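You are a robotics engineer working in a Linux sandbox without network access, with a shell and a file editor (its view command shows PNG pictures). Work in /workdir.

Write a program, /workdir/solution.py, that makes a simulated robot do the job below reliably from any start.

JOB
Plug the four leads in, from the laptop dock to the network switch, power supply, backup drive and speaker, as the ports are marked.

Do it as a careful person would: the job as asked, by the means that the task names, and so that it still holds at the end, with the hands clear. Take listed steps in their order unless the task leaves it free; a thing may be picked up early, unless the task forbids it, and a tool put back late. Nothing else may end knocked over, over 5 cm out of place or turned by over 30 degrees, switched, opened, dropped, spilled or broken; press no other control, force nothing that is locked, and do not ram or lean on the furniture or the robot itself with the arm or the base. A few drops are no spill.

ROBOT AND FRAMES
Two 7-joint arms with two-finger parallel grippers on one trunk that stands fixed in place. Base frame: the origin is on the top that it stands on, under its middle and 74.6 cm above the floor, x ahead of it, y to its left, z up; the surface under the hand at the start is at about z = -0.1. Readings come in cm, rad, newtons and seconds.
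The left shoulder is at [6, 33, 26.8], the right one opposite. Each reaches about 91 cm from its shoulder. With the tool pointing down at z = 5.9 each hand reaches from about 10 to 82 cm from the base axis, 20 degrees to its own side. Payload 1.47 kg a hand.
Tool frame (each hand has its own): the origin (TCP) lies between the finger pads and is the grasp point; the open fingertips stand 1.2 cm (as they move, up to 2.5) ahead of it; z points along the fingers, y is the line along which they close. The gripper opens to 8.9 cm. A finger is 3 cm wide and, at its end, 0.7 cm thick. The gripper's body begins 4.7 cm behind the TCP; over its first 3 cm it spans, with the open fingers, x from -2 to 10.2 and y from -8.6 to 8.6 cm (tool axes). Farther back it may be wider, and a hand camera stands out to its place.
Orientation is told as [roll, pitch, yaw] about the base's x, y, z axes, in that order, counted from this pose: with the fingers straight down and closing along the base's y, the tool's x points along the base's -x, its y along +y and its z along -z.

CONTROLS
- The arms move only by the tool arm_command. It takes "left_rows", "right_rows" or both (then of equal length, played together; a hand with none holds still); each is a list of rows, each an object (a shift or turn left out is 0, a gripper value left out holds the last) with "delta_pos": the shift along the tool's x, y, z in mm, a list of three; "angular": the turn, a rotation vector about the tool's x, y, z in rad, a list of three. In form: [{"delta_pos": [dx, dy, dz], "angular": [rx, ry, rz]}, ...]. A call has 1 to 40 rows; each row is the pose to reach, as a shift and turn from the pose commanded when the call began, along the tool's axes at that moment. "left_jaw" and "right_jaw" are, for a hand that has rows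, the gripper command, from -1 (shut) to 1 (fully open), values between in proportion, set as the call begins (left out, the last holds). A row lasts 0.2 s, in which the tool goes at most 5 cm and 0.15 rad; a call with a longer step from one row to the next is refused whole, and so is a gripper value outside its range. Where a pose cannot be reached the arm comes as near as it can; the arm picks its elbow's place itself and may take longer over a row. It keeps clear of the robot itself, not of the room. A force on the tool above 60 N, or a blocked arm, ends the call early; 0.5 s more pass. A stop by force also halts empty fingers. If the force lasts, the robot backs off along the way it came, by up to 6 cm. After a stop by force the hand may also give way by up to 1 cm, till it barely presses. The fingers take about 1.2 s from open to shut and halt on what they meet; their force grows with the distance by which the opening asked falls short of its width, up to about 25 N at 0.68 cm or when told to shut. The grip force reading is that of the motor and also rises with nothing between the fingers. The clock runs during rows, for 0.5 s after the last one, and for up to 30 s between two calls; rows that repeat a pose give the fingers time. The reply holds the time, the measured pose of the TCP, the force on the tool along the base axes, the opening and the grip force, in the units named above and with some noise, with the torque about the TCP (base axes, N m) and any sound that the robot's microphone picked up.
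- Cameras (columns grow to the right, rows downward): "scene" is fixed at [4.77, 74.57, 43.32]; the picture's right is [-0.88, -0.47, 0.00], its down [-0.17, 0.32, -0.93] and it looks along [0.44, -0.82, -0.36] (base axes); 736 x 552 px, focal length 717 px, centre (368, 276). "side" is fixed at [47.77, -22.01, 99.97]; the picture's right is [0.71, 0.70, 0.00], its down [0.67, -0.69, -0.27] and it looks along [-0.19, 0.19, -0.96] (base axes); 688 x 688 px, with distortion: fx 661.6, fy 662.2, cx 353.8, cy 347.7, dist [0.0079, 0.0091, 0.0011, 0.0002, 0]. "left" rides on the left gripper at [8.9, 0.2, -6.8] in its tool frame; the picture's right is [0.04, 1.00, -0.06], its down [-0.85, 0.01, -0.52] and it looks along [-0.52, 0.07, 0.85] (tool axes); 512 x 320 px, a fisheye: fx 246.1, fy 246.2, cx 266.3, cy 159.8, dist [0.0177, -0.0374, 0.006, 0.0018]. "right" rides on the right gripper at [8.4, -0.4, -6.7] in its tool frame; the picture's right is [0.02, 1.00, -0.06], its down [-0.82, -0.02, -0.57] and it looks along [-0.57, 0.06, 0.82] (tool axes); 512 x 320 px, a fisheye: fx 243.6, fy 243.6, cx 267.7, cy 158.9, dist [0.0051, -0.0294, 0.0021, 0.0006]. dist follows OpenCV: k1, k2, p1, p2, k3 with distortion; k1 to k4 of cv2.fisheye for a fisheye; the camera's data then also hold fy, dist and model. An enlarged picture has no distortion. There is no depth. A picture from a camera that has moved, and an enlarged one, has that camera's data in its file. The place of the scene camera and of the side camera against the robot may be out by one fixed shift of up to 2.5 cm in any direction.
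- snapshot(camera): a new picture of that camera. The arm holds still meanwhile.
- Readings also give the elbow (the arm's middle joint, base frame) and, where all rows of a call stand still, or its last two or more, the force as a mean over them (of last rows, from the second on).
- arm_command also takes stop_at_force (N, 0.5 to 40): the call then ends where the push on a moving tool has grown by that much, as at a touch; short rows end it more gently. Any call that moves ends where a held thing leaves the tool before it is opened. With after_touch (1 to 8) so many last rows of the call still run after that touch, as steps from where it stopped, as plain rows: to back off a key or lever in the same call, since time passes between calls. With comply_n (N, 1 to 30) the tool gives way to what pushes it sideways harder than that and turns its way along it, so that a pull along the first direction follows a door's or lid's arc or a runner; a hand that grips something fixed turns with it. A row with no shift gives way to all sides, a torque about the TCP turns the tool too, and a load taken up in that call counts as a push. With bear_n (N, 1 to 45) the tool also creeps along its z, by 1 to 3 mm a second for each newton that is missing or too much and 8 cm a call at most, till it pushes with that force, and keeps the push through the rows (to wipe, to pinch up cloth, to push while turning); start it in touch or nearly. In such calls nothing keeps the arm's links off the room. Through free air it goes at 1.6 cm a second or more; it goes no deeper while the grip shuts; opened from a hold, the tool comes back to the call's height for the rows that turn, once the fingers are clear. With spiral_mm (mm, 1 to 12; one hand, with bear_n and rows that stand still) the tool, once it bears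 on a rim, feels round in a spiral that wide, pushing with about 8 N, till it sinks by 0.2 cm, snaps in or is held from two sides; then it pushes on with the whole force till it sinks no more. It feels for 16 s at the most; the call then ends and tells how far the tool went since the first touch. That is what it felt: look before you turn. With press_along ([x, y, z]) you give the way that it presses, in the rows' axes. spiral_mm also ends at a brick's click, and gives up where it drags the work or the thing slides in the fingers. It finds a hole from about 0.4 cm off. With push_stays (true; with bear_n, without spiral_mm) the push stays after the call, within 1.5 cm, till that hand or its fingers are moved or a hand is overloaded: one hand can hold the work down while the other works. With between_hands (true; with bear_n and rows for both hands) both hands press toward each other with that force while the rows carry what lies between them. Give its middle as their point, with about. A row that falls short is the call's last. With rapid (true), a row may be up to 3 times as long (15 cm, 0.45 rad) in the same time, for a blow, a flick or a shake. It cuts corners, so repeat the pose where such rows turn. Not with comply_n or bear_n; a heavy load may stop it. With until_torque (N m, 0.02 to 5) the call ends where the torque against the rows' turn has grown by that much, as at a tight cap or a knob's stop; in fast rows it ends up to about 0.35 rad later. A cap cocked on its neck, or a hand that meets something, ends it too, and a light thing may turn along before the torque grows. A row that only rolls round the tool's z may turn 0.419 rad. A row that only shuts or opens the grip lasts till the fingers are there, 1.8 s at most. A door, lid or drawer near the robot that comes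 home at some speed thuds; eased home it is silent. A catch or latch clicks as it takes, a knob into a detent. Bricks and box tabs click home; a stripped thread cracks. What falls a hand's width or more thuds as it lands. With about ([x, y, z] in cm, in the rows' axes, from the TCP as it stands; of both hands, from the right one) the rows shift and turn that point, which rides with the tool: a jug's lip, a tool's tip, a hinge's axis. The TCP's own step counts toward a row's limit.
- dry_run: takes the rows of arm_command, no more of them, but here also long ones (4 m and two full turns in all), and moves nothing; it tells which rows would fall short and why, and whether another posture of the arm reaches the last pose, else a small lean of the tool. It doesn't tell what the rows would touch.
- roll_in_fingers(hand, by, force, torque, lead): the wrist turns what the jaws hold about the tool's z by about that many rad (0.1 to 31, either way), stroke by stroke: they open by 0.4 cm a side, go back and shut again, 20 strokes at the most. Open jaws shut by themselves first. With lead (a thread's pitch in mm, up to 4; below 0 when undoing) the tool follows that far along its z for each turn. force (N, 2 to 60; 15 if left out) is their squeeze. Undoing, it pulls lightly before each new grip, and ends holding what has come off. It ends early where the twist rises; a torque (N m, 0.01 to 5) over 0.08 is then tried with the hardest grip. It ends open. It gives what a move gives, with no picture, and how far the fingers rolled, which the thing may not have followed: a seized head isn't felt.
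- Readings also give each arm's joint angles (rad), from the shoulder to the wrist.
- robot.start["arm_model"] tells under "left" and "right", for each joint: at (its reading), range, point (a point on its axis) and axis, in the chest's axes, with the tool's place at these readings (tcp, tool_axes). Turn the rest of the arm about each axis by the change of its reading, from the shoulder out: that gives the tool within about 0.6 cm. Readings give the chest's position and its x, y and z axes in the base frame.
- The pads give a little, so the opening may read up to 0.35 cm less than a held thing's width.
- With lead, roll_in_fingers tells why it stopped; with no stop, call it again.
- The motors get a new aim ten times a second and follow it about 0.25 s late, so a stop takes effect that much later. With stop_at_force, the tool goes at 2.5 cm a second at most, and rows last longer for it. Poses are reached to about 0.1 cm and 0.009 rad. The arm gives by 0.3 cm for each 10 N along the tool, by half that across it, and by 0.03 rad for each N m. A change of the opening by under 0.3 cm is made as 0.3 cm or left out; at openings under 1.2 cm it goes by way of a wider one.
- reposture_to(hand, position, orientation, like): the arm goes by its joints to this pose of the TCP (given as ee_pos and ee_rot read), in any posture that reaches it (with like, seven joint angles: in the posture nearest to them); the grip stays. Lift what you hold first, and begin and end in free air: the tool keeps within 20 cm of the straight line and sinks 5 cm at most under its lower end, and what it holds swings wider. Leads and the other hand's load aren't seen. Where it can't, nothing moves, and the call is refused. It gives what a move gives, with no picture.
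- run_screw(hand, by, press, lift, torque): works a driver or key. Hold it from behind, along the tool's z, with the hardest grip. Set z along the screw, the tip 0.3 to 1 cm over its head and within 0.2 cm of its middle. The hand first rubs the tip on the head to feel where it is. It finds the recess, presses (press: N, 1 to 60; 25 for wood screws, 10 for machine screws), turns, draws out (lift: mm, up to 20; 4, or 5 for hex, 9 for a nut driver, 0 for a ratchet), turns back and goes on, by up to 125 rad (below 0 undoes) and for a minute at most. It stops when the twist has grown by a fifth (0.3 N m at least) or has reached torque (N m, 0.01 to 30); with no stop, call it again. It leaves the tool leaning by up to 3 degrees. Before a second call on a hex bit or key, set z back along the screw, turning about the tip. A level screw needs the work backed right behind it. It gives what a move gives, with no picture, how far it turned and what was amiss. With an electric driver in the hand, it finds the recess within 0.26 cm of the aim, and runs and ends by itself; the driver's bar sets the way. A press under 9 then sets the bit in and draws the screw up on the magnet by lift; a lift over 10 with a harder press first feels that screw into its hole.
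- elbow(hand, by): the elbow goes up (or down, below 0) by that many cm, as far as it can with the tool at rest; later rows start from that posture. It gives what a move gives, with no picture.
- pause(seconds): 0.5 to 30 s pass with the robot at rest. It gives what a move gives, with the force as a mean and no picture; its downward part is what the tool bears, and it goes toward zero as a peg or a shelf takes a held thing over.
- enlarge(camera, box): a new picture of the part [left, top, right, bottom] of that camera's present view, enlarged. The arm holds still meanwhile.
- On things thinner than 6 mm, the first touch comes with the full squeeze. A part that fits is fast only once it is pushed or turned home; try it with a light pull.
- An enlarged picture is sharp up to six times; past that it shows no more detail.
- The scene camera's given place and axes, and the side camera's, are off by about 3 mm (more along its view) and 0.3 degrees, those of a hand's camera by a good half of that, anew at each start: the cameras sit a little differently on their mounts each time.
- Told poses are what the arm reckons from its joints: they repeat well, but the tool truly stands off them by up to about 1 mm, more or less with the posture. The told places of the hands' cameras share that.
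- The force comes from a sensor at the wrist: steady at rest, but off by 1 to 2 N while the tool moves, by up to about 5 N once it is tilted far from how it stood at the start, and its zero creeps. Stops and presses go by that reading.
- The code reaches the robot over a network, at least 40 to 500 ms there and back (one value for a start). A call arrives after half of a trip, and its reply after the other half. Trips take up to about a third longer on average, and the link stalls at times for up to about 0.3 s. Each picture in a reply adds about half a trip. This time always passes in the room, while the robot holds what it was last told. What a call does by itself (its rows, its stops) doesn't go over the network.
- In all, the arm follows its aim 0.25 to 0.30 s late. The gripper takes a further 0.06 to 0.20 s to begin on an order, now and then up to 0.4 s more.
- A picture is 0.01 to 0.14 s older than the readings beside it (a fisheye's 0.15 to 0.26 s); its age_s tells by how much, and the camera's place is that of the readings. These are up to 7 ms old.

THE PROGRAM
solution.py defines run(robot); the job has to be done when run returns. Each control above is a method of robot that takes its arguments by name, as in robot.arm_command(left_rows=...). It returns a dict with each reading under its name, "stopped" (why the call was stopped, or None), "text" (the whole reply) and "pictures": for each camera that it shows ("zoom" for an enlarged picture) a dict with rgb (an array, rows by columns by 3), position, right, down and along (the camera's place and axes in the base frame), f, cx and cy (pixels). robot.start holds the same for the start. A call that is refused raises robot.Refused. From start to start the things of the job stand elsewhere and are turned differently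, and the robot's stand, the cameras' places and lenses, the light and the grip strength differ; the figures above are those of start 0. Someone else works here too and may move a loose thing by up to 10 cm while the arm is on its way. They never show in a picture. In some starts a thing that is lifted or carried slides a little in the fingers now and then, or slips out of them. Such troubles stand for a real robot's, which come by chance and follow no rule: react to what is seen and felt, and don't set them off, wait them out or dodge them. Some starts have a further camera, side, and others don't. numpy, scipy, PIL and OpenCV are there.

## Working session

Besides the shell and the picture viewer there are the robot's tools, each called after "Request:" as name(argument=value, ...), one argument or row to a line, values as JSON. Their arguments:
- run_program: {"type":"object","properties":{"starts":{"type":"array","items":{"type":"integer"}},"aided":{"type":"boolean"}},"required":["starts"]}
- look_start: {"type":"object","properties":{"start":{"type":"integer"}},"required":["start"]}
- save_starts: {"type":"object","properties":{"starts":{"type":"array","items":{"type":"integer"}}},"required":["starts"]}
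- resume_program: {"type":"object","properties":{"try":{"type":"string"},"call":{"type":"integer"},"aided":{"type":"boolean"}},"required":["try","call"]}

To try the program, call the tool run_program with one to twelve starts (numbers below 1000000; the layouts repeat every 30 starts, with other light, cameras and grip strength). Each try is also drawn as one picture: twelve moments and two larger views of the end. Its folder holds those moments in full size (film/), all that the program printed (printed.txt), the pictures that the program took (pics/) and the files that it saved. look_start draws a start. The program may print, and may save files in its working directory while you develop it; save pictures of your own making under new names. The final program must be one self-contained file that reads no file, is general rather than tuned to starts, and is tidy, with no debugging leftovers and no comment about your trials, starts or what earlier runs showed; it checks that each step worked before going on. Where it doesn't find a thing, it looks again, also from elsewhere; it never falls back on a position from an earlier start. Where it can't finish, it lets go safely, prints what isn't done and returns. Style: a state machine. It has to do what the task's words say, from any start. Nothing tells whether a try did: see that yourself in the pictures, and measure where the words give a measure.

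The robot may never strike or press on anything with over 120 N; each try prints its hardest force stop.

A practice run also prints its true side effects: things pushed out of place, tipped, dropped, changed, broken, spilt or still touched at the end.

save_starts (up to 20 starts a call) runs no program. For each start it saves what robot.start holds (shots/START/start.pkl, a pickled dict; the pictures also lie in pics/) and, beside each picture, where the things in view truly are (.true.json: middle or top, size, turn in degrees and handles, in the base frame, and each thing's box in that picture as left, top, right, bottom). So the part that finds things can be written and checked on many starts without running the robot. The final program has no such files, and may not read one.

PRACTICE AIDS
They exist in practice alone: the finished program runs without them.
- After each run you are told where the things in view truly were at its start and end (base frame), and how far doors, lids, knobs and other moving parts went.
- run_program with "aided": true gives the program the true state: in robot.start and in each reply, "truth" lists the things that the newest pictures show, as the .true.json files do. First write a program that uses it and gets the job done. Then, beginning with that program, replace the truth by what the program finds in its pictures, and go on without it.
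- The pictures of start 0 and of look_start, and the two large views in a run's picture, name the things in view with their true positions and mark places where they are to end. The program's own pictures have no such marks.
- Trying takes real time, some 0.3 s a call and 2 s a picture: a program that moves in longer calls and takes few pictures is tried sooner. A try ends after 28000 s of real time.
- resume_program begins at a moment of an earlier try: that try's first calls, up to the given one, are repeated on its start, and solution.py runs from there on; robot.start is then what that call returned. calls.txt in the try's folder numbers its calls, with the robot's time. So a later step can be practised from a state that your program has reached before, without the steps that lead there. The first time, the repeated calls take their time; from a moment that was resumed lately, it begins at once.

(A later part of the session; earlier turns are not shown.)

```bash
cd /workdir && python - <<'E'
import glob,cv2,numpy as np
rows=[]
for r in sorted(glob.glob('runs/069_*')):
    f=sorted(glob.glob(r+'/pics/*zoom*.png'))[-8:]
    ims=[]
    for x in f:
        im=cv2.imread(x); h,w=im.shape[:2]
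        im=cv2.rotate(im[int(.3*h):int(.92*h),int(.12*w):int(.88*w)],cv2.ROTATE_180)
        ims.append(np.uint8(255*(cv2.resize(im,(180,147),interpolation=cv2.INTER_AREA)/255)**0.75))
    row=np.hstack(ims); cv2.putText(row,r[-4:],(2,140),0,0.5,(0,255,255),1); rows.append(row)
cv2.imwrite('out/final_seats.png',np.vstack(rows))
E
for r in runs/069_*; do echo $r $(cat $r/printed.txt | tr '\n' ';'); done; md5sum solution.py
```

```text
runs/069_start1002
runs/069_start1014 pick: the fingers came down on something;
runs/069_start1019
runs/069_start1027
runs/069_start1031
runs/069_start1042
runs/069_start1053
runs/069_start1066 pick: the fingers came down on something;
runs/069_start1078
runs/069_start1085
ea33547bb8d95474480b254ebe610be5  solution.py
```

View /workdir/out/final_seats.png

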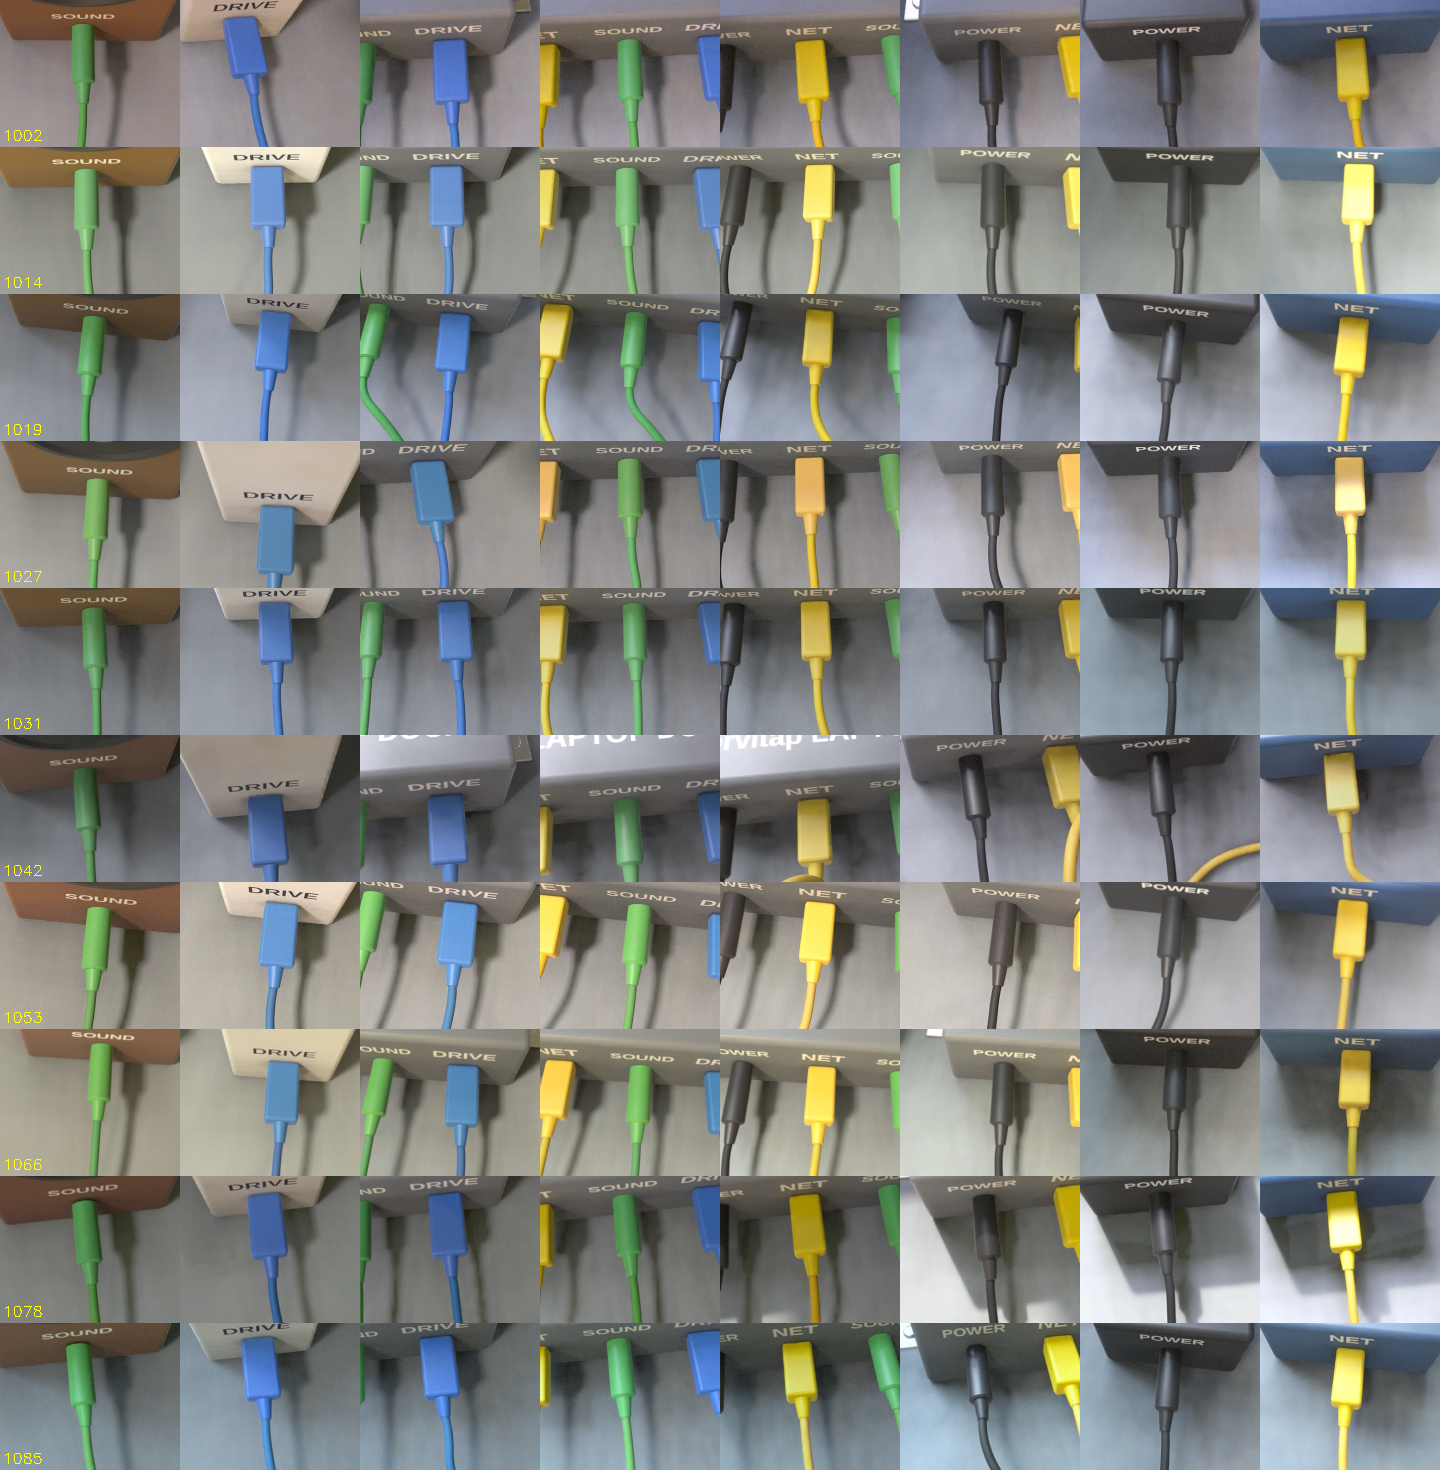

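View /workdir/runs/069_start1042/film.png

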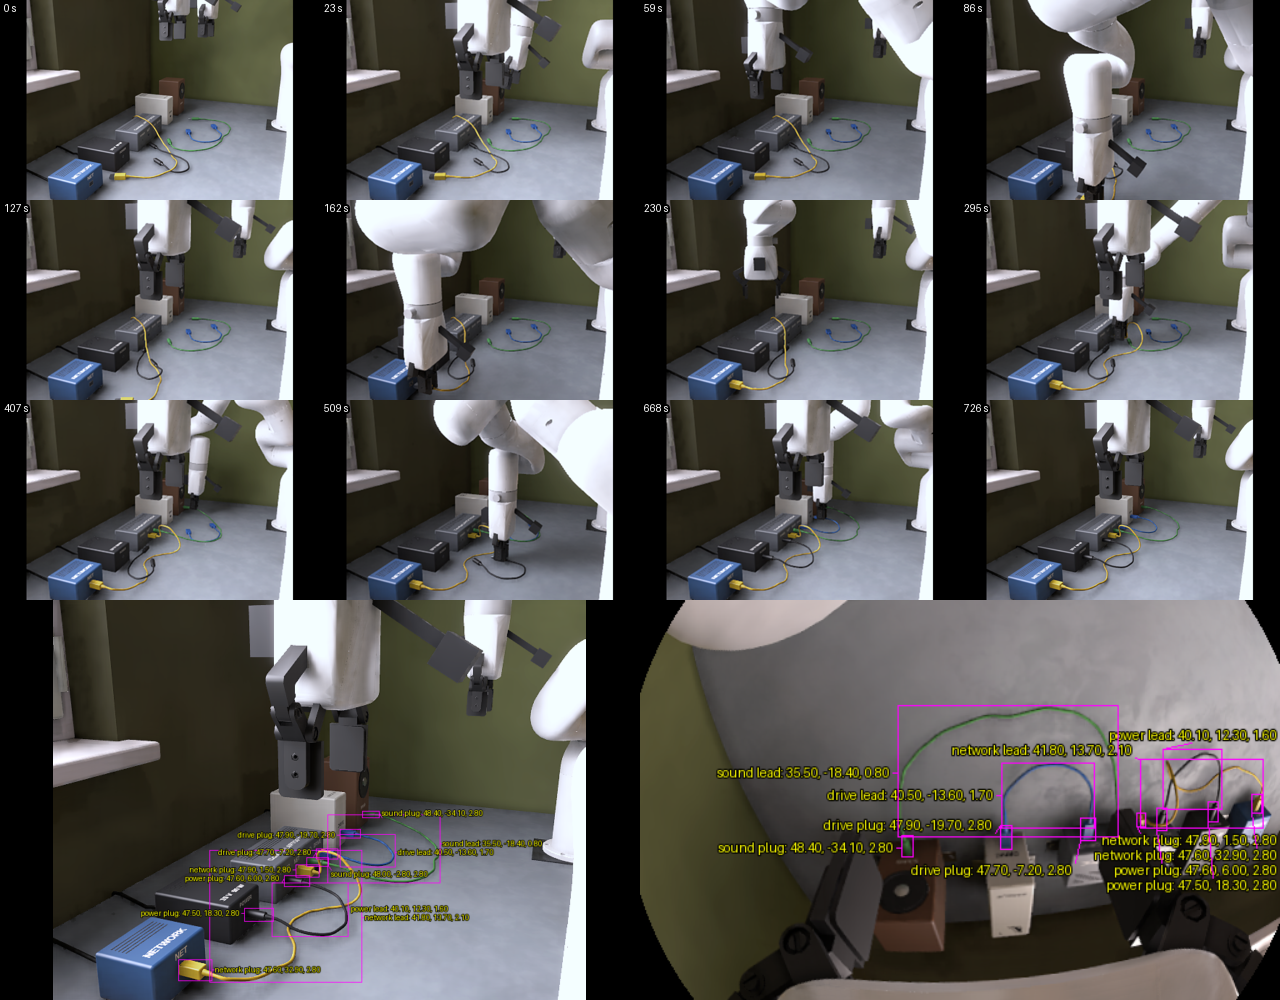

